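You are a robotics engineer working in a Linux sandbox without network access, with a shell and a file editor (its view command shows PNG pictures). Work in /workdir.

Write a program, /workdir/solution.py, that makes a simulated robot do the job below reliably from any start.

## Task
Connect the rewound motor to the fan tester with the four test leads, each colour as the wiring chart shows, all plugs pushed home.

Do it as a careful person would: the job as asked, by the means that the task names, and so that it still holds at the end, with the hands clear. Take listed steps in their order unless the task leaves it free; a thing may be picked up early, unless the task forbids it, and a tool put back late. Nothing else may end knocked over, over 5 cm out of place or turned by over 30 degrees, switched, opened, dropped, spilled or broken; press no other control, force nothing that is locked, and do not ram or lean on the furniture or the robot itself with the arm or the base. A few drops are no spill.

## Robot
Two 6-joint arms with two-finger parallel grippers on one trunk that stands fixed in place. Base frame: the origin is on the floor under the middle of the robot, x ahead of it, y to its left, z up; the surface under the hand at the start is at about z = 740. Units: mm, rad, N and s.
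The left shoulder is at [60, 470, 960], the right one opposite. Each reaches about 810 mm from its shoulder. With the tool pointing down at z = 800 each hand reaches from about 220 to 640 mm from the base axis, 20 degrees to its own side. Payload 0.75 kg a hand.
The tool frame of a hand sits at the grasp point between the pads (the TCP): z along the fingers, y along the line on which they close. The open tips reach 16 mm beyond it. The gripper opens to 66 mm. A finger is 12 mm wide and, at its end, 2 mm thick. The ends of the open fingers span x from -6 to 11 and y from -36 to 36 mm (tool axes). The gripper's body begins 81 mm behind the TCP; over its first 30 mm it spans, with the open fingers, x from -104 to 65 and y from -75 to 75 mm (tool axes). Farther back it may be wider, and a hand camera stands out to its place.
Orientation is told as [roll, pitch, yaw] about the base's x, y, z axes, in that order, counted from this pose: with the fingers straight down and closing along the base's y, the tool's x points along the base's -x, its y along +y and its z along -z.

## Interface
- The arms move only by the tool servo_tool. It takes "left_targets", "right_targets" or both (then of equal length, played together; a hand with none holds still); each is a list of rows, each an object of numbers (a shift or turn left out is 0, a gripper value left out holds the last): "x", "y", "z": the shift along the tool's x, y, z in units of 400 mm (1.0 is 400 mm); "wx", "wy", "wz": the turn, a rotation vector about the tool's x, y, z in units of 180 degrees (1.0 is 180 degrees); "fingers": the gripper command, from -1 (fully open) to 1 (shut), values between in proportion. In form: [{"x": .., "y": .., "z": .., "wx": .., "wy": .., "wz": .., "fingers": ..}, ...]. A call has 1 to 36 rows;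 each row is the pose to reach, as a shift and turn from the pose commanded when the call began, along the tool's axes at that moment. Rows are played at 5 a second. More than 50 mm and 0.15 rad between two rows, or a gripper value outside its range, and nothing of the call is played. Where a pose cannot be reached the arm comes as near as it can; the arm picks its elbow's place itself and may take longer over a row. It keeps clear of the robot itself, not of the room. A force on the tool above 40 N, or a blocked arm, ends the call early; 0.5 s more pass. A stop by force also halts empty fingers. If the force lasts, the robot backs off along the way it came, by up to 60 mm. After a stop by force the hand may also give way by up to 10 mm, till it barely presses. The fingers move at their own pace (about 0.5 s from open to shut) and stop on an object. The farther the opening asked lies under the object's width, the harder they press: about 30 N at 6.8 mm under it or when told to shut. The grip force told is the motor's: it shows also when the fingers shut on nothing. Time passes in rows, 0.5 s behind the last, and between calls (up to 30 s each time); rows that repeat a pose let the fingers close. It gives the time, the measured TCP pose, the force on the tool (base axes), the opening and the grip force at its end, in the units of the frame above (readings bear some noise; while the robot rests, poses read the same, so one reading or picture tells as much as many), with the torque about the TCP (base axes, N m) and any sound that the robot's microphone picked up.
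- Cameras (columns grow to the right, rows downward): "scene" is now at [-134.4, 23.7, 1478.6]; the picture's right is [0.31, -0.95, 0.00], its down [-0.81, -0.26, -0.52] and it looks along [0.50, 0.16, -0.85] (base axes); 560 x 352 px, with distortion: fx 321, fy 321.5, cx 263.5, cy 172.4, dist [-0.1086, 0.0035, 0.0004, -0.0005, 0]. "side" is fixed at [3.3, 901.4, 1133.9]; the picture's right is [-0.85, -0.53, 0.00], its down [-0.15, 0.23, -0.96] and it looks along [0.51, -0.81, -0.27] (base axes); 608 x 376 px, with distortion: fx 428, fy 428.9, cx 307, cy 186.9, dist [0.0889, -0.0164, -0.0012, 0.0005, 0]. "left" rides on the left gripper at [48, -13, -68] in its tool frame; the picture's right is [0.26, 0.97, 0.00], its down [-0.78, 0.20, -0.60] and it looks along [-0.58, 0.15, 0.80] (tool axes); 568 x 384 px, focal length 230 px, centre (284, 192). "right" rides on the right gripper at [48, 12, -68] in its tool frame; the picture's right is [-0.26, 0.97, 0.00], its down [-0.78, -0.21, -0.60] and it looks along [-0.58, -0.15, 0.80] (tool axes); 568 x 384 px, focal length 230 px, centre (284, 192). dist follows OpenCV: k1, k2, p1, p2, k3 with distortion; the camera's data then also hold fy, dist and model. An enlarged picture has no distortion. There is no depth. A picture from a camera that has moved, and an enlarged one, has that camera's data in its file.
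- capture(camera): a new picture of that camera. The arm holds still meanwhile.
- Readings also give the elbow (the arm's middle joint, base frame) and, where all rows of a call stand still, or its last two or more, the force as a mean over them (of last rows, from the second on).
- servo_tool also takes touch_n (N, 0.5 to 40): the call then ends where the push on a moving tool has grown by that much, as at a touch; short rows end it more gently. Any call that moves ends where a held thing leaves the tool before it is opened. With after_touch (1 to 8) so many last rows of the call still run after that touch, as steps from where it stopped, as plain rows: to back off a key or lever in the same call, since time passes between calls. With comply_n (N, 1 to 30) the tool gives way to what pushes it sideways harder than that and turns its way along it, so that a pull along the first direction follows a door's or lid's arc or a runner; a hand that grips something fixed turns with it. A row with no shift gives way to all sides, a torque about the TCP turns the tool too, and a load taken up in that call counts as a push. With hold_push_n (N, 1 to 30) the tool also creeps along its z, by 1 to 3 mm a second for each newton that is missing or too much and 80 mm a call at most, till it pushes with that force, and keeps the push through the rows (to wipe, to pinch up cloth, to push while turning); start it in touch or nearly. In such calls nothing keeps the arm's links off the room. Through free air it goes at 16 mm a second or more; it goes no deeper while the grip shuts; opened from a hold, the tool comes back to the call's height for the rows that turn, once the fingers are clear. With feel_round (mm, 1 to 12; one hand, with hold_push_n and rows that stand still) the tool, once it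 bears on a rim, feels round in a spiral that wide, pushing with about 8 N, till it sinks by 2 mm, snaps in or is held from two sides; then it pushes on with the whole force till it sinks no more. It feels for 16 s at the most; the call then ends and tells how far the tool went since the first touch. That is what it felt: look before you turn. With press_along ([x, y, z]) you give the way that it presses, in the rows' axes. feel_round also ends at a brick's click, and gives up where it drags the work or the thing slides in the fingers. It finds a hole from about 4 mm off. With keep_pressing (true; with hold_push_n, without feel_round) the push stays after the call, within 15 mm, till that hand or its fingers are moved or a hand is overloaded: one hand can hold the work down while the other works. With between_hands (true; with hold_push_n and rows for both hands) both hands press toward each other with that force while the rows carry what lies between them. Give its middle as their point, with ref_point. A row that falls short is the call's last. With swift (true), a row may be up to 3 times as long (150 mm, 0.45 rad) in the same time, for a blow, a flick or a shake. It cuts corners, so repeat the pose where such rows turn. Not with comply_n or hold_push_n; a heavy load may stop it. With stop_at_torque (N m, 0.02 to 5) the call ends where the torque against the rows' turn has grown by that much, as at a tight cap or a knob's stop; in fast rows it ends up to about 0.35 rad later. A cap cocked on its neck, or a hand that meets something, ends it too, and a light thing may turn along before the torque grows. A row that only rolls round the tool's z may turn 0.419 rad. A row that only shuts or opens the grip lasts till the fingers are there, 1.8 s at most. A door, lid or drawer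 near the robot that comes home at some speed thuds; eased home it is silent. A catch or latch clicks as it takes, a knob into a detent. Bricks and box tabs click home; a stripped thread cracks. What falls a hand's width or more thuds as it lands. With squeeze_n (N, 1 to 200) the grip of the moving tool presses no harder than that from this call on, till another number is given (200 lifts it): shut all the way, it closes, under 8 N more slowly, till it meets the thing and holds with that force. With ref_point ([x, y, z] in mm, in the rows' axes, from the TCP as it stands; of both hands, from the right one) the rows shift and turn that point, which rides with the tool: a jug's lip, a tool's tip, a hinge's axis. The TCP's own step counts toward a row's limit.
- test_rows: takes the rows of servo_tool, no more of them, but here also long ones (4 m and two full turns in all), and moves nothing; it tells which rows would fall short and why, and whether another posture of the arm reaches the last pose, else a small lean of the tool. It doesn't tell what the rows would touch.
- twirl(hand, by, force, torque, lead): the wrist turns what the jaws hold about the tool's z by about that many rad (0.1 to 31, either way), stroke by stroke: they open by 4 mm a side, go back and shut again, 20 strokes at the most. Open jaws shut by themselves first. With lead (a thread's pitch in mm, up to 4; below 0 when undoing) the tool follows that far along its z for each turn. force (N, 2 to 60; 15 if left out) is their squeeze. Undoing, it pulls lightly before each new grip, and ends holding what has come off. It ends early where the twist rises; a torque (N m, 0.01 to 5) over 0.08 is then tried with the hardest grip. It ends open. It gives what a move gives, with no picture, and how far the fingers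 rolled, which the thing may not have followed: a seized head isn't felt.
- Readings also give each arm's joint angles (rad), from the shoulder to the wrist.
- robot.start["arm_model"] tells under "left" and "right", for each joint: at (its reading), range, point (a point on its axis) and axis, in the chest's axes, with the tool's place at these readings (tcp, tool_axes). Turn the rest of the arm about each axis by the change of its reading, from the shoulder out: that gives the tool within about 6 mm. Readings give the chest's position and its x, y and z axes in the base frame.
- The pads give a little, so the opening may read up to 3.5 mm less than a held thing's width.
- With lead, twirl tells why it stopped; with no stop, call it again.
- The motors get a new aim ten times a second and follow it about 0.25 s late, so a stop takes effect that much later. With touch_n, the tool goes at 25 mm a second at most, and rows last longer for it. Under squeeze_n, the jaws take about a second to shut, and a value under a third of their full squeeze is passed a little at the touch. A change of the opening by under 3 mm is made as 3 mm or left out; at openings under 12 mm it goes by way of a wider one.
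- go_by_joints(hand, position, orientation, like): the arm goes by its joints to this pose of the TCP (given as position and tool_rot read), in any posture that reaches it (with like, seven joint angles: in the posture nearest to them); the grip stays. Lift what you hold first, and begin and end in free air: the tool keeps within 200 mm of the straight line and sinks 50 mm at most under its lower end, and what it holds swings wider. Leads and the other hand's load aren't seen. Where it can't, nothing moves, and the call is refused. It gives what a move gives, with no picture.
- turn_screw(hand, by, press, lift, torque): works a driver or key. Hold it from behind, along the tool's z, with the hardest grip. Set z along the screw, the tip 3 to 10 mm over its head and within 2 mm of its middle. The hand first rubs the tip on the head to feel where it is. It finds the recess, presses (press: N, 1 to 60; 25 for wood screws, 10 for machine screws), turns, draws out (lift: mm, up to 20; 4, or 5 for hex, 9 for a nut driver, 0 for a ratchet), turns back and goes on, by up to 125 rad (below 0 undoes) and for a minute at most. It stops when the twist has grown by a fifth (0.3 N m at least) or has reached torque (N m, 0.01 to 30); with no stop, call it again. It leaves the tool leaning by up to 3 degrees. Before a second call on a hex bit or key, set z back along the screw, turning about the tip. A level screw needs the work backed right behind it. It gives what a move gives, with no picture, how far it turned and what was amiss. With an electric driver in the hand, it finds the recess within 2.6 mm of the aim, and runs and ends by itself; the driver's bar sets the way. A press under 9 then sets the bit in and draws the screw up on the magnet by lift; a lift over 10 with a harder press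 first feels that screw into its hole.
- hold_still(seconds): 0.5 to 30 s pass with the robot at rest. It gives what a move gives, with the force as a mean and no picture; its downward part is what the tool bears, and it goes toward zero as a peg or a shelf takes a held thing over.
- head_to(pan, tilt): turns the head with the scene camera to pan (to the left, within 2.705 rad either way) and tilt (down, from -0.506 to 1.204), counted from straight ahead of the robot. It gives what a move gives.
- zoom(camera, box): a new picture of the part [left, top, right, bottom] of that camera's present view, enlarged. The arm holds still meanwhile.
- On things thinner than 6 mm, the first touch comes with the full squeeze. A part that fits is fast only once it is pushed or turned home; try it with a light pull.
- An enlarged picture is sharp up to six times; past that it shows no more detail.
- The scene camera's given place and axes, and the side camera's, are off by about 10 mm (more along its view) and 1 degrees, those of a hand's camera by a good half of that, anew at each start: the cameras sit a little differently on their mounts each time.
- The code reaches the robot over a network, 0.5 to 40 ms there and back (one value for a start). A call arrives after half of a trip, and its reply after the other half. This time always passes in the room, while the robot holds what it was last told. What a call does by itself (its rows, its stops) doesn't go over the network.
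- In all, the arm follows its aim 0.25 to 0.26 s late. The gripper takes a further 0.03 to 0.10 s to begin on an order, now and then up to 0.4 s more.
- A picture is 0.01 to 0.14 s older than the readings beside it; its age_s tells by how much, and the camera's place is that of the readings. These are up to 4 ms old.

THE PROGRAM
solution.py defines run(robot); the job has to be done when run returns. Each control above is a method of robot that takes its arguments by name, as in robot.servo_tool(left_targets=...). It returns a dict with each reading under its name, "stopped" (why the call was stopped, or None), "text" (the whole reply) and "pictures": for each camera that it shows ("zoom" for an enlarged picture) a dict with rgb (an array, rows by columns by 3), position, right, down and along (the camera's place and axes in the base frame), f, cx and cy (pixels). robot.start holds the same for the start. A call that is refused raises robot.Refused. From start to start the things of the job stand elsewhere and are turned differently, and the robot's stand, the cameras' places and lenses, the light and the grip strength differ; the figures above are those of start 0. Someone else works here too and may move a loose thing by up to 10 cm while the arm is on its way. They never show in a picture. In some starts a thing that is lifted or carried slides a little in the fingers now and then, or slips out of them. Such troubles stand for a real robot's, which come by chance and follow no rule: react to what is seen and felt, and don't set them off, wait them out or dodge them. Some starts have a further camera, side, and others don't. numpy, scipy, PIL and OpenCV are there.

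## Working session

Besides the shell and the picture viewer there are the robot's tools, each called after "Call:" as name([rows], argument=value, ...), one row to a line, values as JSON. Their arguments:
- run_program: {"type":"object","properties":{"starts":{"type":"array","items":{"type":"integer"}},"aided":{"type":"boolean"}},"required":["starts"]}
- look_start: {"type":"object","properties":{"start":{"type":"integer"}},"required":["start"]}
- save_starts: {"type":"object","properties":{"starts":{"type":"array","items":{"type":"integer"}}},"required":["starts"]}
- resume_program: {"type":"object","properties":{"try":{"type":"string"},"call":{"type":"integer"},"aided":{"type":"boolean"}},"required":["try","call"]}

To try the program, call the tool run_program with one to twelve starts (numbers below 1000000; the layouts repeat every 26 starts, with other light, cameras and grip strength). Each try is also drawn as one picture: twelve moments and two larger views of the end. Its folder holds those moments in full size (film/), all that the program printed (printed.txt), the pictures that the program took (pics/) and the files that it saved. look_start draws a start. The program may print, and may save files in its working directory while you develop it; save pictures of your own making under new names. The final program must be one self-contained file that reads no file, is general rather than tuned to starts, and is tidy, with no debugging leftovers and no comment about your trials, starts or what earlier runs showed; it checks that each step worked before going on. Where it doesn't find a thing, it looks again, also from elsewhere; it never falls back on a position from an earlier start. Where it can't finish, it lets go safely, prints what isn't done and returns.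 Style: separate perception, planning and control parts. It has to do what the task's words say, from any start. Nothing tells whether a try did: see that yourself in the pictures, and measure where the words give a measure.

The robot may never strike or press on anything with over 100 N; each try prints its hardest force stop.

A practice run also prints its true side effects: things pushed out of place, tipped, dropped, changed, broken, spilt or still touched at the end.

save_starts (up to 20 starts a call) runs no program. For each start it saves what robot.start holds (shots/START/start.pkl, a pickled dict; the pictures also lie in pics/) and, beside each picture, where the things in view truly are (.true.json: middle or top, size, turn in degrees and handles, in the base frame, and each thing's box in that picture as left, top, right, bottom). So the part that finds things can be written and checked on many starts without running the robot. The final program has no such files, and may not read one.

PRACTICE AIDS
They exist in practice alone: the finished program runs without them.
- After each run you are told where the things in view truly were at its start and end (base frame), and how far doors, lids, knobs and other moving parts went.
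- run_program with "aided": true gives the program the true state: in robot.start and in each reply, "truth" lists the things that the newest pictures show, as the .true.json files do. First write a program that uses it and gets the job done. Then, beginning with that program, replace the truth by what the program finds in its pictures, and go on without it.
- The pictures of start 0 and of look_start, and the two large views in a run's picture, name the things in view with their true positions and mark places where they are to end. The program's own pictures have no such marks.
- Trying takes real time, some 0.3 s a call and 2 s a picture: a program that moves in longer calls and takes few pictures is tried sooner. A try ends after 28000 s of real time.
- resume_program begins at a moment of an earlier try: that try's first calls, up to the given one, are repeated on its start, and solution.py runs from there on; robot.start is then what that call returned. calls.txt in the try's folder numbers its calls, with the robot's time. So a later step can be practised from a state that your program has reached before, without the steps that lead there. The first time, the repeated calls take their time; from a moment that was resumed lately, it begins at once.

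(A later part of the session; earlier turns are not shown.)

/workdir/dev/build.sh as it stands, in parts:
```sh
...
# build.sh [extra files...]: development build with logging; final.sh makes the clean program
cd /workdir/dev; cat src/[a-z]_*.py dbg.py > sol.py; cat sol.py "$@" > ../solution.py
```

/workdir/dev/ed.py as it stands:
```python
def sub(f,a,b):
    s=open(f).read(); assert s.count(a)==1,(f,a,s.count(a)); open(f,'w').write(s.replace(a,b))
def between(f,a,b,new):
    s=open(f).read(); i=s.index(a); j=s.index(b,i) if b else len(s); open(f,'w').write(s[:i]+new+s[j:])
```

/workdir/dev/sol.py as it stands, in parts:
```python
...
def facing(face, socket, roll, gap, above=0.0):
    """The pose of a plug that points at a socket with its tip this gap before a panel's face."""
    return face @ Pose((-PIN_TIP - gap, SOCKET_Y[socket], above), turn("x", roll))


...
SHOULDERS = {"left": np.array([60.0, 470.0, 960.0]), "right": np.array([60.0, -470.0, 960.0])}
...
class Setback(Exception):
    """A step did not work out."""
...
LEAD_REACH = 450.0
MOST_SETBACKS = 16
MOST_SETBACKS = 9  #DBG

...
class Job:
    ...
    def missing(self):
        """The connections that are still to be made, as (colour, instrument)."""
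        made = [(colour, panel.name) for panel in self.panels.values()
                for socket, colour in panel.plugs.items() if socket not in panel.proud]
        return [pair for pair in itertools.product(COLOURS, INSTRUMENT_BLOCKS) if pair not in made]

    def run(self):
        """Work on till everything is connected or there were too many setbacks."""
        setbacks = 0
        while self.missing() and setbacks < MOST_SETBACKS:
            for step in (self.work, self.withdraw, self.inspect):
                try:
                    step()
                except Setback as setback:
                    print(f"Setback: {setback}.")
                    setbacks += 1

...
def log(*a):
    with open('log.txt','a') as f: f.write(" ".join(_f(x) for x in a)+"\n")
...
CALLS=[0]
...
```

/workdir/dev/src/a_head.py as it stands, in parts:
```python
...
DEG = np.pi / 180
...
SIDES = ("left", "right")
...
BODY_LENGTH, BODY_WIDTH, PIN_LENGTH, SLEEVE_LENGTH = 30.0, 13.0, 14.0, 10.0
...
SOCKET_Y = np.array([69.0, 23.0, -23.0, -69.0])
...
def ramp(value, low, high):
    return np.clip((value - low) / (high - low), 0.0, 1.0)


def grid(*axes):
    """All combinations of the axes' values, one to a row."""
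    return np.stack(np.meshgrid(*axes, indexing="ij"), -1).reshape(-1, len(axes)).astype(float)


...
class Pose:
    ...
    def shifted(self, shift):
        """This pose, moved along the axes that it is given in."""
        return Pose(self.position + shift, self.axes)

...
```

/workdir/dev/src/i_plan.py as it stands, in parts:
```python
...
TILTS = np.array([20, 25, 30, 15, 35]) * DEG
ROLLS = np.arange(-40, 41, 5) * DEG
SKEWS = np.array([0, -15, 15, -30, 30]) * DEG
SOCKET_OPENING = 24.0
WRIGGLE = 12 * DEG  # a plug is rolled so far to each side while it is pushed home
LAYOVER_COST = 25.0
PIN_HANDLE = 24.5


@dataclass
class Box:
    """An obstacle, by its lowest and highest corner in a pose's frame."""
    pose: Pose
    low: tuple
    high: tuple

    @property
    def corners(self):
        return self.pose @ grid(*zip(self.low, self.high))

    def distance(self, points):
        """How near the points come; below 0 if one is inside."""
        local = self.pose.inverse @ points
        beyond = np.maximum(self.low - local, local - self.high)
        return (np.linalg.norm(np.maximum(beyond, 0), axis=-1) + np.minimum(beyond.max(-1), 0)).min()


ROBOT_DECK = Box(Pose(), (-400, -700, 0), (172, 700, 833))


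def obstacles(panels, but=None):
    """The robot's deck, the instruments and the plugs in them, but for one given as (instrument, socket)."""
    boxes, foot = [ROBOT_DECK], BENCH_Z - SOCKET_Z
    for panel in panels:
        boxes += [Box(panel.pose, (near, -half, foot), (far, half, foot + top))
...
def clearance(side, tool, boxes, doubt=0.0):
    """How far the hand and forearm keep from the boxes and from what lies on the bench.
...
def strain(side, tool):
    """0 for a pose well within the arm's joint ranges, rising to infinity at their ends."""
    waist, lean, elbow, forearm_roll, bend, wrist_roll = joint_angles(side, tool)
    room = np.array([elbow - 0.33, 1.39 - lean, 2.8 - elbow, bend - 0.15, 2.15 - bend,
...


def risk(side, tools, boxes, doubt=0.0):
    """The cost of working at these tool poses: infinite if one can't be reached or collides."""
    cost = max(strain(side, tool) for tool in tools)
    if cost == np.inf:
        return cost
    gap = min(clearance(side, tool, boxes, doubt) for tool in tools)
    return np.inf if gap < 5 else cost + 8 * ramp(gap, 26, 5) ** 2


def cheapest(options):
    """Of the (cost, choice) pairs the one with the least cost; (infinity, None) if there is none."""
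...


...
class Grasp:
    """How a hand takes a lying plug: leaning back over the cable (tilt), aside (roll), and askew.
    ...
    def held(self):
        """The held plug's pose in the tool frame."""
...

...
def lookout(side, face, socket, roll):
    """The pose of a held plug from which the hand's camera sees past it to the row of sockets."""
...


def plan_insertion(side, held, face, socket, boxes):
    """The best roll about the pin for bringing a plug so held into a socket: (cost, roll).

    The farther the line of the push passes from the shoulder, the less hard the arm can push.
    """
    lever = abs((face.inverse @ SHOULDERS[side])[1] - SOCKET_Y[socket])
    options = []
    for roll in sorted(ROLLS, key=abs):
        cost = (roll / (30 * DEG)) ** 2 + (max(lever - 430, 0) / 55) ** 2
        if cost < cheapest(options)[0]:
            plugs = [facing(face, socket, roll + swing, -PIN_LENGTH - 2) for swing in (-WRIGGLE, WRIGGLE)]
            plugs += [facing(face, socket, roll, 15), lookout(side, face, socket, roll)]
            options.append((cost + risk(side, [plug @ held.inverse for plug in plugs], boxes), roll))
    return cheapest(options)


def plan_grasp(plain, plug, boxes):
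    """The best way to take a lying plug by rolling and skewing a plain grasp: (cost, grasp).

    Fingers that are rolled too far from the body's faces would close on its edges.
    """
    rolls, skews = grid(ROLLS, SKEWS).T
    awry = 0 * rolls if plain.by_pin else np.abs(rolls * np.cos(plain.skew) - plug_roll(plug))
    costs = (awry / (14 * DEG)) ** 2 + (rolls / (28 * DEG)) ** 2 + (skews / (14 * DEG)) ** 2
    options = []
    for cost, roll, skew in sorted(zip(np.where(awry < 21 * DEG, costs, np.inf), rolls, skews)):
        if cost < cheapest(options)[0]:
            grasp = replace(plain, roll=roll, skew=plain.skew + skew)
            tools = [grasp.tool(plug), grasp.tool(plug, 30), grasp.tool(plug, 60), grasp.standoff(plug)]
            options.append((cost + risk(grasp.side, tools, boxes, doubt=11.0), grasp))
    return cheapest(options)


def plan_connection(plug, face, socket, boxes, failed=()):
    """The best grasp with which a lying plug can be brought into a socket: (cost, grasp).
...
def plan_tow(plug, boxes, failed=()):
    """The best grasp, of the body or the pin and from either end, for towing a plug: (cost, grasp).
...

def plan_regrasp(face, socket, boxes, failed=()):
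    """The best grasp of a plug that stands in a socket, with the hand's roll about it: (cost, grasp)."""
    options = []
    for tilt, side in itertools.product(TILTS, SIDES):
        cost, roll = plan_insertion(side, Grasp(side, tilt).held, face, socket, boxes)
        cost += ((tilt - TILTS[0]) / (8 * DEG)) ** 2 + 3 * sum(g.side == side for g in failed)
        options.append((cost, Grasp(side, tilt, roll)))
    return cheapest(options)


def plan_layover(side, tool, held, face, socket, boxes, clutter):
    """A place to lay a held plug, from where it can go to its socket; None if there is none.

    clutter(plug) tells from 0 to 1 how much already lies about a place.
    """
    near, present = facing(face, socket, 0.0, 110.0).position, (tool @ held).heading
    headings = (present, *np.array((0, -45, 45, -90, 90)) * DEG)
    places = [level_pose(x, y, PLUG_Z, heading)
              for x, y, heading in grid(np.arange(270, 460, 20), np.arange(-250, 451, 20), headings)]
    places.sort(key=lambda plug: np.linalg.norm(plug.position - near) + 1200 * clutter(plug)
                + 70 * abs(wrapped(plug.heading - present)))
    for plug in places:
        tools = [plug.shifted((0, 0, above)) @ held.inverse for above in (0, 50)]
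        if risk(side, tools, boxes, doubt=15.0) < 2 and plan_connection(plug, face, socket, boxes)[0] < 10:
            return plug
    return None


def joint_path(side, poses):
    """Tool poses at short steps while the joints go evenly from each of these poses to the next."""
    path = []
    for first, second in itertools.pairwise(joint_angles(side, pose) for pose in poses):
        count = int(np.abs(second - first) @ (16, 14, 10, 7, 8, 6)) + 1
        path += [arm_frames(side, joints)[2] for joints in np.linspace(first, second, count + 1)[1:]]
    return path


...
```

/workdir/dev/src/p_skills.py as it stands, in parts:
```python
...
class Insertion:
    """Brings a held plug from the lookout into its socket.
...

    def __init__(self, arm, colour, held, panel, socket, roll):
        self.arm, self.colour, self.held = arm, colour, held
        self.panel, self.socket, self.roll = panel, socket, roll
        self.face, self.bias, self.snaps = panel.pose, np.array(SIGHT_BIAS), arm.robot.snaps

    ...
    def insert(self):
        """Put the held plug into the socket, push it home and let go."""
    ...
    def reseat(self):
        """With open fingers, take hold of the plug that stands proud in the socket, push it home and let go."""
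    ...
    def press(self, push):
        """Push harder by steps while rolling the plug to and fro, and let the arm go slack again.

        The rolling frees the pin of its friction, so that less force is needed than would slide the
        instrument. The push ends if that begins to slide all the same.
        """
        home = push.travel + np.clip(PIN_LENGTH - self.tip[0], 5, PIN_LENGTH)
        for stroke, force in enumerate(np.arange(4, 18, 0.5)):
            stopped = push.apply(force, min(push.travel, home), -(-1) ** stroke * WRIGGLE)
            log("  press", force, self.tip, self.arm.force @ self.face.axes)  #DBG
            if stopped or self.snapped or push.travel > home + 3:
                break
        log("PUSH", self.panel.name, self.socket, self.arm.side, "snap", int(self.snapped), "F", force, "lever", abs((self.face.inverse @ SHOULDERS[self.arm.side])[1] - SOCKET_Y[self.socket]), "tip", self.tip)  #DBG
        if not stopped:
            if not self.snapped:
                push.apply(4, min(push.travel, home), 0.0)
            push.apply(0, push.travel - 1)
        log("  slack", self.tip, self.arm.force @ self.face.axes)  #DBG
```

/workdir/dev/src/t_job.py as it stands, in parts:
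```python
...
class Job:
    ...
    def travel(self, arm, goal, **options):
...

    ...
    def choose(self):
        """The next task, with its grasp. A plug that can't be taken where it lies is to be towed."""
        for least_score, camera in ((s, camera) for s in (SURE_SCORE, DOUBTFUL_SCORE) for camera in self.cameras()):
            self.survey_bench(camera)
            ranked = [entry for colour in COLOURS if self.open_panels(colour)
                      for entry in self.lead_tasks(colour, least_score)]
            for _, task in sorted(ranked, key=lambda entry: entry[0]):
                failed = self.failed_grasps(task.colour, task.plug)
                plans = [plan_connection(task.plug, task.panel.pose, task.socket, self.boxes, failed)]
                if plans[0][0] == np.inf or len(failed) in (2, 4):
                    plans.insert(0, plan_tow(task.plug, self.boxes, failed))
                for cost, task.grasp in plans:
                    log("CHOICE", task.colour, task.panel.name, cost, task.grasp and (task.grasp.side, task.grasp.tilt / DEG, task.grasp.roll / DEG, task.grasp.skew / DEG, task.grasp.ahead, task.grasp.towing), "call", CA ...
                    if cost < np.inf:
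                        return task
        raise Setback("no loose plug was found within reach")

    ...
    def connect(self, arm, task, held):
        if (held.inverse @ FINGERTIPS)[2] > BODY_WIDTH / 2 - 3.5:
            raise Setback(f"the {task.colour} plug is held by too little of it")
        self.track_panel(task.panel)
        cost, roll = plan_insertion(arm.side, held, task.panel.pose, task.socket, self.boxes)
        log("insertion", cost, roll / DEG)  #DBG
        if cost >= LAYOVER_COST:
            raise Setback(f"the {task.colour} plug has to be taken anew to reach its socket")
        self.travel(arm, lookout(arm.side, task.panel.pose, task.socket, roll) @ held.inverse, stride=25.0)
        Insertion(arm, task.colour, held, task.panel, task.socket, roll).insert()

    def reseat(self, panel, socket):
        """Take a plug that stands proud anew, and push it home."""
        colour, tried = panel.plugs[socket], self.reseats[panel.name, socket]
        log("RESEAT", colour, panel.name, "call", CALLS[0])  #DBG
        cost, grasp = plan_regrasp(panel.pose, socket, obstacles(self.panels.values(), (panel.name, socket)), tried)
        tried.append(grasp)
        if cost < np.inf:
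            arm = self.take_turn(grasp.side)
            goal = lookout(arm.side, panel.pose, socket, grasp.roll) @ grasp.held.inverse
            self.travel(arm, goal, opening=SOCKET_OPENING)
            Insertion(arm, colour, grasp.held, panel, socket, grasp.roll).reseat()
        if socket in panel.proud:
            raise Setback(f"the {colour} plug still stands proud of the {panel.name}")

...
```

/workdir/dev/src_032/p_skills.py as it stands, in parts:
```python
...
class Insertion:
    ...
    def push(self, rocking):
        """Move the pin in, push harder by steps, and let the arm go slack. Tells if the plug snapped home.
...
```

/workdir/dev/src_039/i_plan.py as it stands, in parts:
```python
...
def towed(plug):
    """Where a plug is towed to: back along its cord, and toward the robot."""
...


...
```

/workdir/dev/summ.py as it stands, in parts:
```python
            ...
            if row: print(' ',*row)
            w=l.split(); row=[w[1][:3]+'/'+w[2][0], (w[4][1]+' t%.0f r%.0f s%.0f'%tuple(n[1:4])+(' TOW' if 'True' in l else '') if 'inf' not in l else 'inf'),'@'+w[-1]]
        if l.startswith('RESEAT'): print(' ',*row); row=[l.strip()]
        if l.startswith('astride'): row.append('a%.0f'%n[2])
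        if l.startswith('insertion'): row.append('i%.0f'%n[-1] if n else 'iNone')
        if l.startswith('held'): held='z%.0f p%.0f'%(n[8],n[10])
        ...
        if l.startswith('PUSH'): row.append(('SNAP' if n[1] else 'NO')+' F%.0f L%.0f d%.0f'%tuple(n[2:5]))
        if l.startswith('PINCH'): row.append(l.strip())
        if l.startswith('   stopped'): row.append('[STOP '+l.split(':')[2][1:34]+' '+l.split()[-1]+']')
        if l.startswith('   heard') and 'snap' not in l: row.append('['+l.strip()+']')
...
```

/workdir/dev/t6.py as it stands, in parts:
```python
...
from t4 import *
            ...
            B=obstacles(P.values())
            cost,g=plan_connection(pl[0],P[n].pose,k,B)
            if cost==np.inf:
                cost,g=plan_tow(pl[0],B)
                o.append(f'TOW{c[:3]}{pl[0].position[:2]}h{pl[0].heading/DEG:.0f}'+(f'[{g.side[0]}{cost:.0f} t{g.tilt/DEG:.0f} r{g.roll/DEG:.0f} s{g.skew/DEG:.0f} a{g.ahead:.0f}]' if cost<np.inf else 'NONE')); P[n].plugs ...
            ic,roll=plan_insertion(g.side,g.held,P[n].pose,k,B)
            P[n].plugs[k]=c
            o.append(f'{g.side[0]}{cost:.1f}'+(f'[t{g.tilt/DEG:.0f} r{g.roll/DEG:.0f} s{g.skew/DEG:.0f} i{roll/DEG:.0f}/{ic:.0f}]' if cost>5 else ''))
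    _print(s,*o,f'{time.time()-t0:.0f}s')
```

```bash
cd /workdir/dev; cat > /tmp/e5.py <<'EOF'
import sys; sys.path.insert(0,'/workdir/dev')
from ed import *
P='src/i_plan.py'
sub(P,'''WRIGGLE = 12 * DEG  # a plug is rolled so far to each side while it is pushed home
LAYOVER_COST = 25.0
''','''LAYOVER_COST, TOW_COST = 25.0, 14.0
''')
sub(P,'''SOCKET_OPENING = 24.0
''','''WRIGGLES = np.array([12, 7, 4]) * DEG
SOCKET_OPENING = 24.0
''')
between(P,'def plan_insertion','def plan_grasp','''@dataclass
class Approach:
    """How far a plug is rolled about its pin at the socket, and how far to each side of that when pushed."""
    roll: float
    wriggle: float


def plan_insertion(side, held, face, socket, boxes):
    """The best way to bring a plug so held into a socket: (cost, approach).

    The farther the line of the push passes from the shoulder, the less hard the arm can push.
    """
    lever = abs((face.inverse @ SHOULDERS[side])[1] - SOCKET_Y[socket])
    rolls, wriggles = grid(ROLLS, WRIGGLES).T
    costs = (rolls / (30 * DEG)) ** 2 + (WRIGGLES[0] - wriggles) / DEG + (max(lever - 430, 0) / 55) ** 2
    options = []
    for cost, roll, wriggle in sorted(zip(costs, rolls, wriggles)):
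        if cost < min(cheapest(options)[0], LAYOVER_COST):
            plugs = [facing(face, socket, roll + swing, -PIN_LENGTH - 2) for swing in (-wriggle, wriggle)]
            plugs += [facing(face, socket, roll, 15), lookout(side, face, socket, roll)]
            options.append((cost + risk(side, [plug @ held.inverse for plug in plugs], boxes), Approach(roll, wriggle)))
    return cheapest(options)


''')
sub(P,'''    cost = max(strain(side, tool) for tool in tools)
    if cost == np.inf:
        return cost
    gap = min(clearance(side, tool, boxes, doubt) for tool in tools)
    return np.inf if gap < 5 else cost + 8 * ramp(gap, 26, 5) ** 2
''','''    cost, gap = max(strain(side, tool) for tool in tools), np.inf
    for tool in tools:
        if cost == np.inf or (gap := min(gap, clearance(side, tool, boxes, doubt))) < 5:
            return np.inf
    return cost + 8 * ramp(gap, 26, 5) ** 2
''')
between(P,'def plan_regrasp','def plan_layover','''def plan_regrasp(face, socket, boxes, failed=()):
    """The best way to take a plug that stands in a socket: (cost, (grasp, approach))."""
    options = []
    for tilt, side in itertools.product(TILTS, SIDES):
        cost, approach = plan_insertion(side, Grasp(side, tilt).held, face, socket, boxes)
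        cost += ((tilt - TILTS[0]) / (8 * DEG)) ** 2 + 3 * sum(g.side == side for g in failed)
        options.append((cost, (Grasp(side, tilt), approach)))
    return cheapest(options)


''')
between(P,'''    for plug in places:
        tools = [plug.shifted''','def joint_path','''    free = (plug for plug in places
            if risk(side, [plug.shifted((0, 0, above)) @ held.inverse for above in (0, 50)], boxes, doubt=15.0) < 2)
    least, options = plan_regrasp(face, socket, boxes)[0], []
    for plug in itertools.islice(free, 20):
        options.append((plan_connection(plug, face, socket, boxes)[0], plug))
        if options[-1][0] < least + 3:
            break
    return cheapest(options)[1]


''')
S='src/p_skills.py'
sub(S,'''    def __init__(self, arm, colour, held, panel, socket, roll):''','''    def __init__(self, arm, colour, held, panel, socket, approach):''')
sub(S,'''        self.panel, self.socket, self.roll = panel, socket, roll
''','''        self.panel, self.socket, self.roll, self.wriggle = panel, socket, approach.roll, approach.wriggle
''')
sub(S,'''np.arange(4, 18, 0.5)):''','''np.arange(4, 18, 0.15 + 0.03 * self.wriggle / DEG)):''')
sub(S,'''-(-1) ** stroke * WRIGGLE)''','''-(-1) ** stroke * self.wriggle)''')
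J='src/t_job.py'
sub(J,'''        cost, roll = plan_insertion(arm.side, held, task.panel.pose, task.socket, self.boxes)
        log("insertion", cost, roll / DEG)  #DBG''','''        cost, approach = plan_insertion(arm.side, held, task.panel.pose, task.socket, self.boxes)
        log("insertion", cost, approach and (approach.wriggle / DEG, approach.roll / DEG))  #DBG''')
sub(J,'''        self.travel(arm, lookout(arm.side, task.panel.pose, task.socket, roll) @ held.inverse, stride=25.0)
        Insertion(arm, task.colour, held, task.panel, task.socket, roll).insert()''','''        self.travel(arm, lookout(arm.side, task.panel.pose, task.socket, approach.roll) @ held.inverse, stride=25.0)
        Insertion(arm, task.colour, held, task.panel, task.socket, approach).insert()''')
sub(J,'''        cost, grasp = plan_regrasp(panel.pose, socket, obstacles(self.panels.values(), (panel.name, socket)), tried)
''','''        boxes = obstacles(self.panels.values(), (panel.name, socket))
        cost, (grasp, approach) = plan_regrasp(panel.pose, socket, boxes, tried)
''')
sub(J,'socket, grasp.roll) @ grasp.held.inverse','socket, approach.roll) @ grasp.held.inverse')
sub(J,'panel, socket, grasp.roll).reseat()','panel, socket, approach).reseat()')
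between(J,'''                plans = [plan_connection(''','''        raise Setback("no loose plug''','''                cost, task.grasp = plan_connection(task.plug, task.panel.pose, task.socket, self.boxes, failed)
                if cost > TOW_COST or len(failed) in (2, 4):
                    tow_cost, tow = plan_tow(task.plug, self.boxes, failed)
                    if tow_cost + TOW_COST < (np.inf if len(failed) in (2, 4) else cost):
                        cost, task.grasp = tow_cost, tow
                log("CHOICE", task.colour, task.panel.name, cost, task.grasp and (task.grasp.side, task.grasp.tilt / DEG, task.grasp.roll / DEG, task.grasp.skew / DEG, task.grasp.ahead, task.grasp.towing), "call", CALLS[0])  #DBG
                if cost < np.inf:
                    return task
''')
sub('t6.py',"ic,roll=plan_insertion(g.side,g.held,P[n].pose,k,B)","ic,ap=plan_insertion(g.side,g.held,P[n].pose,k,B); roll=ap.roll if ap else 0")
sub('t6.py',"""            if cost==np.inf:
                cost,g=plan_tow(pl[0],B)
""","""            tc,tg=plan_tow(pl[0],B) if cost>TOW_COST else (np.inf,None)
            if tc+TOW_COST<cost or cost==np.inf:
                o.append(f'({cost:.0f})'); cost,g=tc,tg
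""")
EOF
python3 /tmp/e5.py; ./build.sh; (python3 t6.py 0 10 > /tmp/a.txt & python3 t6.py 10 20 > /tmp/b.txt; wait); cat /tmp/a.txt /tmp/b.txt
```

```text
0 l8.2[t15 r-20 s-15 i0/3] (15) TOWblu[ 471. -114.]h-90[r0 t15 r0 s180 a0] l2.2 r10.2[t25 r0 s0 i25/10] l2.1 l5.8[t30 r0 s0 i10/4] l2.3 (23) TOWyel[505. -28.]h-85[r6 t15 r-40 s165 a24] 6s
1 l4.9 r5.1[t25 r10 s15 i0/3] l2.4 r2.8 l2.1 l4.1 (14) TOWyel[382. 397.]h78[l0 t15 r0 s0 a0] r3.1 4s
2 l7.0[t15 r-15 s-15 i0/3] (17) TOWblu[ 478. -173.]h-83[r2 t-30 r5 s0 a24] l2.2 r2.6 l2.2 l2.7 l4.2 r3.0 5s
3 l11.9[t20 r-20 s-30 i0/2] r12.0[t35 r10 s15 i10/5] l2.1 r2.5 l2.1 (28) TOWbla[509. -99.]h-92[r10 t35 r20 s30 a0] l2.3 r4.2 5s
5 l2.1 r7.8[t25 r20 s15 i0/2] l2.4 r2.9 l2.4 r4.0 l2.3 r3.4 4s
7 l3.5 r4.1 l2.4 r3.0 l5.8[t20 r20 s15 i5/2] r5.7[t30 r0 s0 i5/4] l2.1 r9.3[t25 r-20 s-15 i0/2] 5s
8 l4.9 (14) TOWblu[ 337. -197.]h-106[r0 t0 r0 s0 a0] l2.1 r8.2[t25 r20 s15 i5/2] l2.1 (16) TOWbla[ 279. -207.]h-95[r0 t15 r-5 s0 a0] l7.5[t30 r10 s15 i-10/4] r8.5[t25 r-15 s-15 i0/5] 6s
9 l4.3 r13.4[t25 r20 s30 i0/2] l2.1 r3.9 l2.2 r2.7 l9.1[t15 r20 s15 i0/3] r6.8[t25 r-20 s-15 i0/2] 5s
10 l7.0[t15 r-15 s-15 i-5/3] (inf) TOWblu[ 539. -209.]h-76[r1 t35 r0 s180 a0] l4.0 r2.5 l2.1 (16) TOWbla[ 310. -202.]h-95[r0 t15 r0 s0 a0] l3.5 r4.9 6s
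11 l6.1[t20 r-20 s-15 i5/2] r10.3[t30 r10 s0 i10/8] l2.3 r2.5 l2.2 l9.8[t30 r15 s0 i-5/2] l2.3 r5.7[t30 r-10 s0 i5/2] 5s
12 l10.9[t20 r-20 s-15 i-10/4] (inf) TOWblu[ 471. -241.]h-85[r1 t35 r0 s180 a0] l2.1 r6.3[t25 r15 s15 i0/3] l2.3 r3.8 (16) TOWyel[282. 348.]h90[l0 t0 r0 s0 a0] r2.6 5s
13 l9.6[t15 r-20 s-15 i0/3] r16.8[t35 r20 s30 i10/2] l2.1 r2.9 l2.1 (15) TOWbla[ 405. -239.]h-104[r0 t15 r0 s180 a0] l2.1 r2.6 6s
14 l2.8 r4.5 l2.2 r2.8 l2.1 r10.3[t35 r0 s0 i10/4] l4.2 r4.2 4s
15 l3.4 (17) TOWblu[ 440. -167.]h-88[r3 t30 r-10 s180 a24] l2.1 r3.7 l2.3 l9.5[t35 r0 s0 i-5/2] l2.1 r3.3 5s
16 l3.0 r11.4[t35 r0 s0 i10/6] l10.1[t20 r-20 s-30 i5/2] r3.8 l2.1 (26) TOWbla[ 479. -192.]h-71[r1 t15 r-5 s180 a0] l4.0 r8.1[t30 r-10 s-15 i5/3] 5s
18 l9.8[t20 r-20 s-15 i0/2] r11.5[t25 r20 s30 i0/3] l3.6 r2.6 l2.1 r5.3[t30 r0 s0 i5/4] l6.9[t15 r0 s0 i-20/6] r2.6 6s
19 l5.5[t20 r-15 s-15 i-10/3] (18) TOWblu[ 461. -155.]h-90[r0 t15 r0 s180 a0] l2.1 r5.8[t20 r10 s15 i20/4] l2.1 l7.7[t25 r20 s0 i-10/2] l10.4[t20 r0 s0 i-25/10] (17) TOWyel[319. -26.]h-97[l0 t15 r0 s0 a0] 4s
```

```bash
cd /workdir/dev; cat > /tmp/e6.py <<'EOF'
import sys; sys.path.insert(0,'/workdir/dev')
from ed import *
P='src/i_plan.py'
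sub(P,'25.0, 14.0','25.0, 10.0')
sub(P,'def plan_layover','''def plan_pickup(plug, face, socket, boxes, failed):
    """The grasp for a lying plug, or None. One that lies too tight, or withstands other tries, is towed."""
    cost, grasp = plan_connection(plug, face, socket, boxes, failed)
    excess = np.inf if len(failed) in (2, 4) else cost - min(plan_regrasp(face, socket, boxes)[0], LAYOVER_COST)
    if excess > TOW_COST:
        tow_cost, tow = plan_tow(plug, boxes, failed)
        if tow_cost + TOW_COST < excess:
            return tow
    return grasp if cost < np.inf else None


def plan_layover''')
J='src/t_job.py'
between(J,'''                cost, task.grasp = plan_connection(''','''        raise Setback("no loose plug''','''                task.grasp = plan_pickup(task.plug, task.panel.pose, task.socket, self.boxes, failed)
                log("CHOICE", task.colour, task.panel.name, 0.0 if task.grasp else np.inf, task.grasp and (task.grasp.side, task.grasp.tilt / DEG, task.grasp.roll / DEG, task.grasp.skew / DEG, task.grasp.ahead, task.grasp.towing), "call", CALLS[0])  #DBG
                if task.grasp:
                    return task
''')
sub(J,'''        setbacks = 0
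        while self.missing() and setbacks < MOST_SETBACKS:
''','''        setbacks = 0
        for _ in range(MOST_ROUNDS):
            if not self.missing() or setbacks >= MOST_SETBACKS:
                break
''')
sub(J,'''MOST_SETBACKS = 16
''','''MOST_ROUNDS, MOST_SETBACKS = 40, 16
''')
between('t6.py','            cost,g=plan_connection','            ic,ap','''            g=plan_pickup(pl[0],P[n].pose,k,B,[]); cost=0
            if g is None or g.towing:
                o.append(f'TOW{c[:3]}{pl[0].position[:2]}h{pl[0].heading/DEG:.0f}'+(f'[{g.side[0]} t{g.tilt/DEG:.0f} r{g.roll/DEG:.0f} s{g.skew/DEG:.0f} a{g.ahead:.0f}]' if g else 'NONE')); P[n].plugs[k]=c; continue
''')
sub('t6.py',"o.append(f'{g.side[0]}{cost:.1f}'","o.append(f'{g.side[0]}'")
sub('t6.py',"if cost>5 else","if abs(g.roll)>.3 or ic>8 else")
sub('summ.py',"+(' TOW' if 'True' in l else '')","+(' TOW%.0f'%n[4] if 'True' in l else '')")
sub('summ.py',"        if l.startswith('PINCH'): row.append(l.strip())\n","        if l.startswith('width'): row.append('w%.0f'%n[0])\n        if l.startswith('ROLLED') or l.startswith('lay aside'): row.append(l.strip())\n")
sub('summ.py',"row.append('i%.0f'%n[-1] if n else 'iNone')","row.append('i%.0f/%.0f'%(n[-1],n[-2]) if len(n)>2 else 'iNone')")
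sub('summ.py',"if l.startswith('astride'): row.append('a%.0f'%n[2])","if l.startswith('astride'): row.append('a(%.0f %.0f %.0f)'%tuple(n[:3])); ent=[]")
EOF
python3 /tmp/e6.py; ./build.sh; (python3 t6.py 0 10 > /tmp/a.txt & python3 t6.py 10 20 > /tmp/b.txt; wait); cat /tmp/a.txt /tmp/b.txt; python3 -m pyflakes sol.py 2>&1 | head
```

```text
0 l[t15 r-20 s-15 i0/3] TOWblu[ 471. -114.]h-90[r t15 r0 s180 a0] l r[t25 r0 s0 i25/10] l l l TOWyel[505. -28.]h-85[r t15 r-40 s165 a24] 9s
1 l r l r l l l[t15 r0 s0 i-25/14] r 8s
2 l r[t35 r20 s30 i10/2] l r l l l r 9s
3 l[t20 r-20 s-30 i0/2] r l r l r[t35 r20 s30 i20/15] l r 10s
5 l r[t25 r20 s15 i0/2] l r l r l r 6s
7 l r l r l[t20 r20 s15 i5/2] r l r[t25 r-20 s-15 i0/2] 8s
8 l TOWblu[ 337. -197.]h-106[r t0 r0 s0 a0] l r[t25 r20 s15 i5/2] l TOWbla[ 279. -207.]h-95[r t15 r-5 s0 a0] l r 9s
9 l TOWblu[ 476. -330.]h-78[r t15 r0 s180 a0] l r l r l[t15 r20 s15 i0/3] r[t25 r-20 s-15 i0/2] 9s
10 l TOWblu[ 539. -209.]h-76[r t35 r0 s180 a0] l r l TOWbla[ 310. -202.]h-95[r t15 r0 s0 a0] l r 8s
11 l[t20 r-20 s-15 i5/2] r l r l l l r 8s
12 l[t20 r-20 s-15 i-10/4] TOWblu[ 471. -241.]h-85[r t35 r0 s180 a0] l r l r l[t15 r5 s0 i-25/15] r 9s
13 l[t15 r-20 s-15 i0/3] r[t35 r20 s30 i10/2] l r l TOWbla[ 405. -239.]h-104[r t15 r0 s180 a0] l r 8s
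14 l r l r l r l r 7s
15 l r[t35 r20 s30 i10/3] l r l l l r 9s
16 l r l[t20 r-20 s-30 i5/2] r l TOWbla[ 479. -192.]h-71[r t15 r-5 s180 a0] l r 10s
18 l[t20 r-20 s-15 i0/2] r[t25 r20 s30 i0/3] l r l r l r 7s
19 l TOWblu[ 461. -155.]h-90[r t15 r0 s180 a0] l r l l[t25 r20 s0 i-10/2] l[t20 r0 s0 i-25/10] l[t30 r0 s0 i-15/15] 7s
python3.13: No module named pyflakes
```

Call:
run_program(starts=[0,3])

```text
start 0: the program ran to its end; ended at 640 s after 472 calls; force stops 1, the hardest at 45 N; side effects: none; picture: runs/040_start0/film.png
truly, at the start (base frame, mm): yellow test lead middle [472.0, 235.0, 743.0]; yellow test plug middle [443.0, 498.0, 746.0], turned -48.0 degrees; yellow test plug middle [505.0, -28.0, 746.0], turned -42.0 degrees; black test lead middle [337.0, 149.0, 743.0]; black test plug middle [362.0, 409.0, 746.0], turned -102.0 degrees; black test plug middle [313.0, -109.0, 746.0], turned -33.0 degrees; red test lead middle [381.0, 112.0, 743.0]; red test plug middle [415.0, 383.0, 746.0], turned -129.0 degrees; red test plug middle [351.0, -158.0, 746.0], turned -26.0 degrees; blue test lead middle [478.0, 146.0, 743.0]; blue test plug middle [476.0, 406.0, 746.0], turned 172.0 degrees; blue test plug middle [471.0, -114.0, 746.0], turned 7.0 degrees; rewound motor middle [608.0, 296.0, 805.0], turned -82.0 degrees; cabin fan rotor middle [387.0, -324.0, 754.0], turned -50.0 degrees; fan tester middle [626.0, 34.0, 815.0], turned -104.0 degrees
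truly, at the end (base frame, mm): yellow test lead middle [471.0, 195.0, 765.0]; yellow test plug middle [531.0, 222.0, 788.0], turned -83.0 degrees; yellow test plug middle [544.0, 31.0, 788.0], turned -103.0 degrees; black test lead middle [413.0, 218.0, 762.0]; black test plug middle [520.0, 313.0, 788.0], turned -88.0 degrees; black test plug middle [566.0, 120.0, 788.0], turned 78.0 degrees; red test lead middle [419.0, 178.0, 758.0]; red test plug middle [515.0, 358.0, 788.0], turned -83.0 degrees; red test plug middle [533.0, -14.0, 788.0], turned -104.0 degrees; blue test lead middle [487.0, 185.0, 756.0]; blue test plug middle [525.0, 267.0, 788.0], turned 96.0 degrees; blue test plug middle [555.0, 75.0, 788.0], turned -104.0 degrees; knurled thumb screw middle [342.0, -472.0, 757.0], turned -90.0 degrees; knurled thumb screw middle [388.0, -472.0, 757.0], turned -90.0 degrees; cabin fan rotor middle [387.0, -324.0, 754.0], turned -50.0 degrees; cabin fan rear guard middle [570.0, -410.0, 762.0], turned -78.0 degrees
All eight plugs are home, as the wiring chart shows.

start 3: the program ran to its end; ended at 768 s after 541 calls; force stops 1, the hardest at 53 N; side effects: none; picture: runs/040_start3/film.png
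truly, at the start (base frame, mm): yellow test lead middle [371.0, 111.0, 743.0]; yellow test plug middle [388.0, 383.0, 746.0], turned -9.0 degrees; yellow test plug middle [345.0, -158.0, 746.0], turned -178.0 degrees; black test lead middle [468.0, 157.0, 743.0]; black test plug middle [428.0, 415.0, 746.0], turned 126.0 degrees; black test plug middle [509.0, -99.0, 746.0], turned -35.0 degrees; red test lead middle [382.0, 8.0, 743.0]; red test plug middle [356.0, 277.0, 746.0], turned -100.0 degrees; red test plug middle [415.0, -260.0, 746.0], turned -32.0 degrees; blue test lead middle [476.0, 91.0, 743.0]; blue test plug middle [503.0, 350.0, 746.0], turned -77.0 degrees; blue test plug middle [456.0, -167.0, 746.0], turned -121.0 degrees; rewound motor middle [596.0, 171.0, 805.0], turned -83.0 degrees; fan tester middle [624.0, -74.0, 815.0], turned -98.0 degrees
truly, at the end (base frame, mm): yellow test lead middle [416.0, 53.0, 759.0]; yellow test plug middle [519.0, 93.0, 788.0], turned -84.0 degrees; yellow test plug middle [543.0, -87.0, 788.0], turned -97.0 degrees; black test lead middle [403.0, 85.0, 760.0]; black test plug middle [508.0, 184.0, 788.0], turned -81.0 degrees; black test plug middle [556.0, 4.0, 788.0], turned 83.0 degrees; red test lead middle [411.0, 42.0, 757.0]; red test plug middle [501.0, 230.0, 788.0], turned -81.0 degrees; red test plug middle [538.0, -133.0, 788.0], turned -99.0 degrees; blue test lead middle [413.0, 59.0, 758.0]; blue test plug middle [512.0, 138.0, 788.0], turned -82.0 degrees; blue test plug middle [549.0, -42.0, 788.0], turned -98.0 degrees; knurled thumb screw middle [342.0, -572.0, 757.0], turned -90.0 degrees; knurled thumb screw middle [388.0, -572.0, 757.0], turned -90.0 degrees; cabin fan rotor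 middle [387.0, -424.0, 754.0], turned -50.0 degrees; cabin fan rear guard middle [570.0, -510.0, 762.0], turned -78.0 degrees
Setback: the fingers did not get astride the black plug.
Setback: the fingers did not get astride the black plug.
All eight plugs are home, as the wiring chart shows.
```

```bash
cd /workdir/dev; python3 summ.py 040 | cut -c1-300
```

```text
== 040_start0
  yel/m l t20 r0 s0 @19 a(2 2 1) w12 i0/12 z0 p-1 e2(0.9 0.4)>(7.8 -1.0 -0.6) SNAP F5 L331 d12
  yel/t l t30 r20 s15 @62 a(-1 -1 2) w12 i-10/12 z-3 p10 e4(0.6 -0.2)>(8.4 -0.7 -0.2) SNAP F5 L324 d13
  blu/m l t20 r-20 s-15 @111 a(0 -1 1) [STOP the force on the tool passed its  126] w12 i0/12 z-3 p0 e4(-0.6 0.2)>(7.5 -0.8 -0.4) SNAP F7 L284 d13
  blu/t r t15 r0 s180 TOW0 @162 a(2 -1 -1) w12 lay aside ([430.   30.  746.5] -89.29)
  blu/t l t25 r10 s0 @190 ROLLED -17.55 2.48 0.00 a(1 -0 -0) w12 i0/12 z1 p5 e8(0.1 -0.3)>(7.9 -0.4 -0.2) SNAP F6 L276 d14
  red/t r t25 r0 s0 @246 a(-5 2 4) a(1 0 1) w12 i30/12 z0 p5 e4(0.8 0.2)>(5.3 0.6 0.3) SNAP F7 L540 d14
  red/m l t20 r0 s0 @303 a(2 2 0) w12 i5/12 z1 p-0 e7(-0.0 0.5)>(5.2 -0.3 -0.7) NO F8 L193 d17 SNAP F8 L184 d15
  bla/t l t30 r0 s0 @371 a(1 1 2) w12 i5/12 z-1 p10 e3(-0.4 0.6)>(8.6 -0.2 -0.2) SNAP F5 L237 d15
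  bla/m l t20 r5 s0 @415 a(-8 -1 5) a(-6 -2 6) a(1 0 1) w12 i0/12 z-1 p-0 e3(0.5 0.0)>(7.4 -1.1 -0.5) SNAP F5 L225 d12 <<All eight plugs are home, as the wiring chart shows.>>
== 040_start3
  bla/t l t35 r20 s15 @19 a(-1 1 19) a(0 -0 13) a(4 -11 25) a(1 3 26) <<Setback: the fingers did not get astride the black plug.>>
  bla/t r t15 r-35 s165 TOW24 @67 a(-0 -0 12) a(0 2 14) a(-1 2 11) a(1 4 13) <<Setback: the fingers did not get astride the black plug.>>
  bla/t r t35 r15 s30 TOW0 @110 a(1 0 3) w12 lay aside ([430.   30.  746.5] 0.00)
  blu/t r t35 r10 s15 @141 a(3 1 1) w12 i15/12 z0 p14 e10(0.6 -0.3)>(7.7 -0.3 0.3) SNAP F5 L505 d10
  blu/m l t15 r-20 s-15 @200 a(-3 -1 2) [STOP the force on the tool passed its  215] w12 i0/12 z-6 p-4 e4(-0.7 -0.5)>(7.7 0.4 0.1) SNAP F5 L384 d18
  bla/t l t35 r0 s0 @248 a(-3 0 2) w12 i-5/12 z1 p17 e8(0.8 0.4)>(7.6 -0.4 0.5) SNAP F6 L387 d17
  bla/m l t20 r0 s0 @300 a(-3 1 3) w12 i0/12 z-0 p-0 e5(-0.2 0.8)>(8.0 0.4 -0.3) SNAP F6 L334 d19
  red/t r t25 r0 s0 @351 a(1 -0 2) w12 i5/12 z-1 p4 e2(0.4 0.1)>(5.6 0.0 -0.2) SNAP F7 L411 d12
  red/m l t20 r0 s0 @400 a(-0 3 3) w12 i5/12 z-1 p2 e2(-0.0 0.5)>(8.1 -0.0 -0.0) NO F5 L290 d18 SNAP F4 L291 d18
  yel/m l t20 r0 s0 @449 a(-2 1 3) w12 i-5/12 z-1 p1 e3(-0.1 0.4)>(7.6 0.0 0.3) SNAP F5 L424 d19
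  yel/t r t30 r0 s0 @493 a(1 1 2) w12 i5/12 z-2 p10 e1(0.4 0.1)>(7.0 0.0 -0.2) SNAP F7 L458 d11 <<All eight plugs are home, as the wiring chart shows.>>
```

View /workdir/runs/040_start0/film.png

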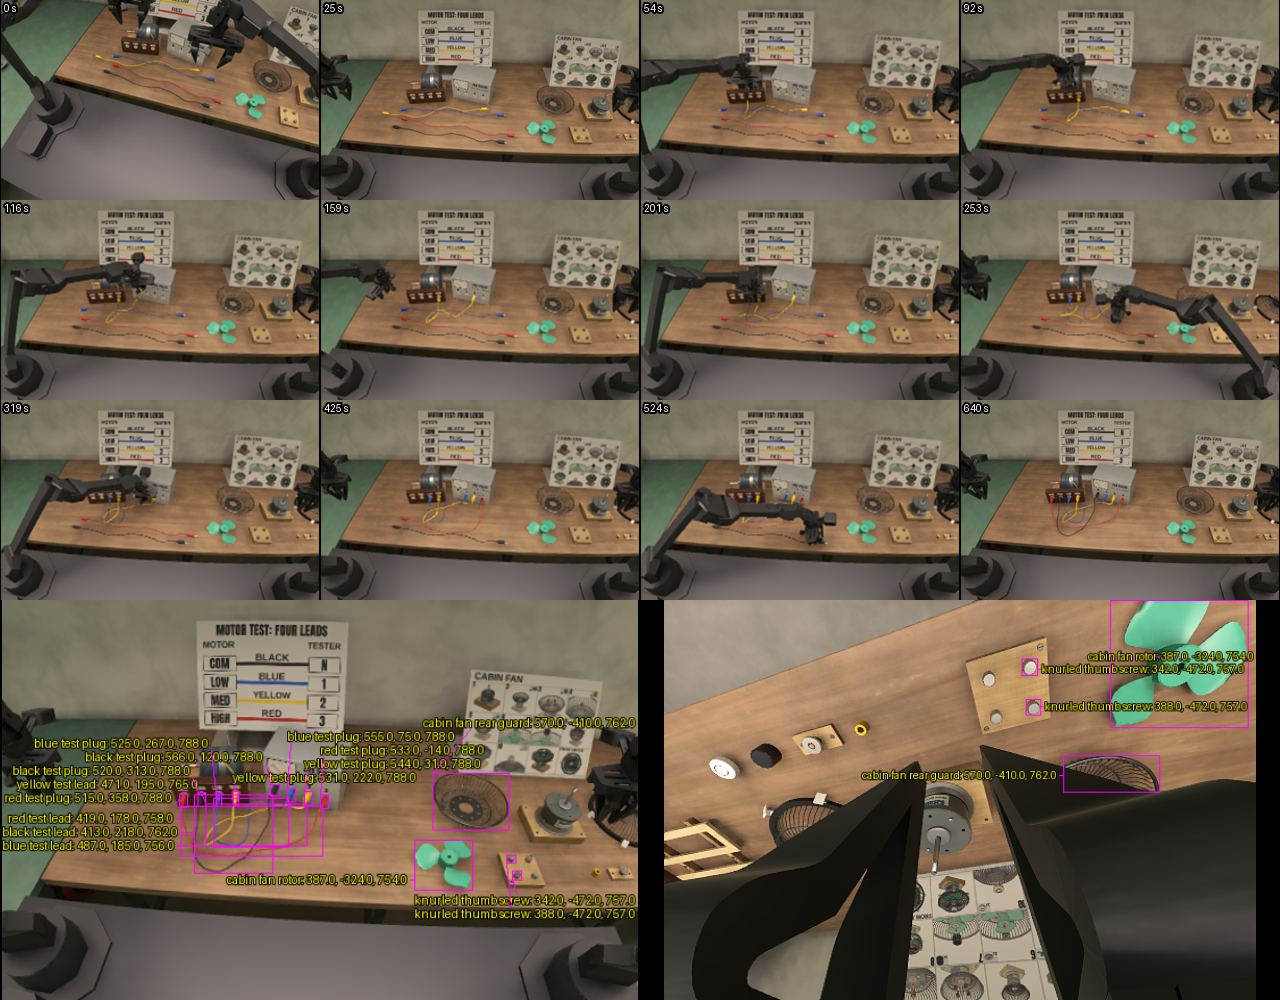

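```bash
cd /workdir/dev; ls ../runs/040_start0 | grep -v "^d[0-9]"; grep -n "call 126" -B14 -A4 ../runs/040_start0/log.txt | cut -c1-200; grep -n "call 215" -B6 -A3 ../runs/040_start3/log.txt | cut -c1-200; sed -n 120,130p ../runs/040_start0/calls.txt;  grep -n "CHOICE" ../runs/040_start3/log.txt | head -4; sed -n 12,110p ../runs/040_start3/log.txt | grep -v "edge\|^   *d0" | cut -c1-160
```

```text
calls.txt
film
film.png
log.txt
pics
printed.txt
solution.py
113-sight ((1.30 [-15.  -6.   0.] 0.00))
114-refit [478.6 415.8 745.3] [105.   -0.8  -1.2] 1.00 181
115-      d025_plug
116-direction 181 1.00 153 0.89
117-refit [477.8 412.5 746.1] [105.1  -0.2  -0.7] 1.00 176
118-      d026_plug
119-direction 176 1.00 153 0.94
120-refit [477.4 411.7 746.8] [105.    0.   -1.3] 1.00 163
121-      d027_plug
122-  edge [ 1.  -2.8 -1.3] [0.1 0.3 0.5]
123-  edge [ 1.  -0.7  0.6] [-0.1 -0.  -0. ]
124-refit [477.3 411.5 747.1] [105.    0.   -1.5] 0.97 137
125-      d028_plug
126-astride 0.23 -0.68 0.87 [-3.9  1.2  4.6]
127:   stopped: stopped in row 2 (left hand): the force on the tool passed its limit at 45 N (the readings are from after the  call 126
128-width 12.00 [-1.8 -0.3  3.6]
129-held [-1.   0.1 -2.4][ 0.   0.4 -0. ] abs [-1.2  0.1 -3.2][ 0.   0.4 -0. ] 0.99 68
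130-track motor 0.97 [-1.   0.7  0. ][ 0.  0. -0.]
131-insertion 2.60 (12.00 0.00)
198-      d045_plug
199-  edge [-7.   1.6 -3.4] [-1.   0.1  0.8]
200-  edge [ 0.  -0.2 -0.1] [ 0.2 -0.2  0.2]
201-refit [497.2 354.9 743.1] [84.6  1.3  1.8] 1.00 143
202-      d046_plug
203-astride -3.15 -0.63 1.61 [-4.1  0.4  6.3]
204:   stopped: stopped in row 1 (left hand): the force on the tool passed its limit at 53 N (the readings are from after the  call 215
205-width 11.80 [-1.2  0.2  5. ]
206-held [-1.7  0.2 -4.1][ 0.  1. -0.] abs [ 1.7  0.2 -5.5][ 0. -4. -0.] 0.88 52
207-track motor 0.99 [-0. -0.  0.][0. 0. 0.]
120 166.0 s servo_tool
121 167.5 s servo_tool
122 169.3 s servo_tool
123 169.3 s zoom
124 170.3 s servo_tool
125 171.4 s servo_tool
126 172.1 s servo_tool
127 173.7 s servo_tool
128 175.6 s servo_tool
129 175.6 s zoom
130 175.6 s zoom
12:CHOICE black tester 0.00 (left 35.00 20.00 15.00 0.00 False) call 19
58:CHOICE black tester 0.00 (right 15.00 -35.00 165.00 24.50 True) call 67
102:CHOICE black tester 0.00 (right 35.00 15.00 30.00 0 True) call 110
125:CHOICE blue tester 0.00 (right 35.00 10.00 15.00 0.00 False) call 141
CHOICE black tester 0.00 (left 35.00 20.00 15.00 0.00 False) call 19
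sight ((1.30 [ 14.  -34.5   0. ] 7.00))
refit [ 513.1 -106.5  755.5] [-88.5  -0.8  -3.4] 0.86 130
direction 147 0.94 136 0.93
refit [ 507.9 -105.7  753.8] [-89.9   0.8  -3. ] 1.00 159
direction 156 1.00 144 0.95
refit [ 512.3 -101.7  753.3] [-90.8  -0.2  -5.7] 0.88 137
refit [ 511.8 -102.1  754.3] [-91.2  -1.7  -6. ] 0.94 140
astride -0.51 0.55 18.88 [-8.5 10.9  0.4]
refit [ 512.  -102.4  754.7] [-91.1  -2.1  -6.3] 0.95 146
refit [ 512.5 -101.3  754.8] [-91.1  -2.7  -6.1] 0.94 117
astride 0.32 -0.37 13.00 [-1.9  2.1 -1. ]
refit [ 509.2 -105.4  753.2] [-89.6  -0.8  -2.4] 0.92 145
refit [ 511.2 -102.4  751.8] [-90.9  -1.4  -5.7] 0.90 159
astride 3.74 -10.77 25.26 [-9.5 12.7  9.8]
refit [ 511.8 -102.6  754.5] [-91.3  -2.   -6.3] 0.96 148
refit [ 511.3 -102.9  753.9] [-91.5  -1.7  -6.6] 0.94 152
astride 1.33 3.44 26.35 [ 6.2 -6.2 -0.4]
TROUBLE the fingers did not get astride the black plug call 60
PRINT Setback: the fingers did not get astride the black plug.
track motor 0.99 [-0.  0.  0.][ 0.  0. -0.]
track tester 0.99 [ 0. -0.  0.][0. 0. 0.]
lying black ((1.24 [430. 416.] 93.50) (1.23 [508.5 -91.5] -91.00) (0.87 [ 563.5 -426. ] -170.00) (0.85 [ 387.5 -332.5] 14.00) (0.81 [244.5 457. ] 94.00) (0.81 [
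lying blue ((1.27 [ 454.5 -158. ] -96.00) (1.24 [506.5 351. ] 79.00))
lying yellow ((1.30 [390.5 382.5] 79.00) (1.30 [ 345.  -149.5] -93.50))
lying red ((1.30 [358. 277.] 88.50) (1.29 [ 414. -250.] -81.50))
CHOICE black tester 0.00 (right 15.00 -35.00 165.00 24.50 True) call 67
sight ((1.22 [11. 16.  0.] 4.50))
refit [517.9 -76.8 747.6] [-86.9   0.8  -0. ] 0.98 159
direction 159 0.98 143 0.84
refit [511.8 -81.3 745.2] [-88.1   2.2  -0.9] 1.00 153
direction 153 1.00 145 0.87
refit [510.  -78.4 746.1] [-88.1   2.4  -1.4] 1.00 74
refit [511.  -75.8 747.3] [-87.2   3.4  -0.8] 0.96 81
astride -0.32 -0.35 12.18 [-0.9 -1.1  2.1]
refit [511.2 -78.4 746.5] [-84.2   1.1  -0.6] 1.00 99
refit [511.6 -74.5 745.9] [-83.7   1.4  -1.4] 0.96 79
astride 0.13 2.50 13.63 [2.5 2.3 1.3]
refit [511.5 -77.7 745.6] [-83.7   0.6  -3.3] 0.91 102
refit [511.3 -75.7 747.9] [-84.6   1.5  -2.5] 0.88 61
astride -0.89 2.42 10.62 [-0.1 -0.1  1.4]
refit [513.  -77.3 746.1] [-78.    0.7   0.9] 0.98 96
refit [513.5 -72.1 745.5] [-77.1   0.5  -0.3] 0.84 53
astride 1.12 3.55 12.72 [ 3.8  4.8 -0.6]
TROUBLE the fingers did not get astride the black plug call 103
PRINT Setback: the fingers did not get astride the black plug.
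track motor 0.99 [-0. -0.  0.][0. 0. 0.]
track tester 0.99 [ 0. -0.  0.][0. 0. 0.]
lying black ((1.25 [515. -89.] -74.00) (1.25 [429. 412.] 98.50) (0.86 [ 562.5 -426. ] -170.00) (0.85 [246.5 457. ] 84.00) (0.84 [ 387. -332.] 14.00))
lying blue ((1.27 [ 454.5 -158. ] -96.00) (1.24 [506.5 351. ] 79.00))
lying yellow ((1.30 [390.5 382.5] 79.00) (1.30 [ 345.  -149.5] -93.50))
lying red ((1.30 [358. 278.] 91.00) (1.29 [ 414. -250.] -81.50))
CHOICE black tester 0.00 (right 35.00 15.00 30.00 0 True) call 110
sight ((1.30 [ 28.5 -15.5   0. ] -0.50))
refit [531.4 -93.2 755.8] [-77.7   0.8  -2.1] 0.86 140
direction 145 0.87 129 0.83
refit [523.2 -92.2 752.2] [-78.    1.8  -2.6] 1.00 175
direction 175 1.00 154 0.96
refit [522.  -90.1 752.3] [-78.5   2.6  -4.3] 0.97 153
```

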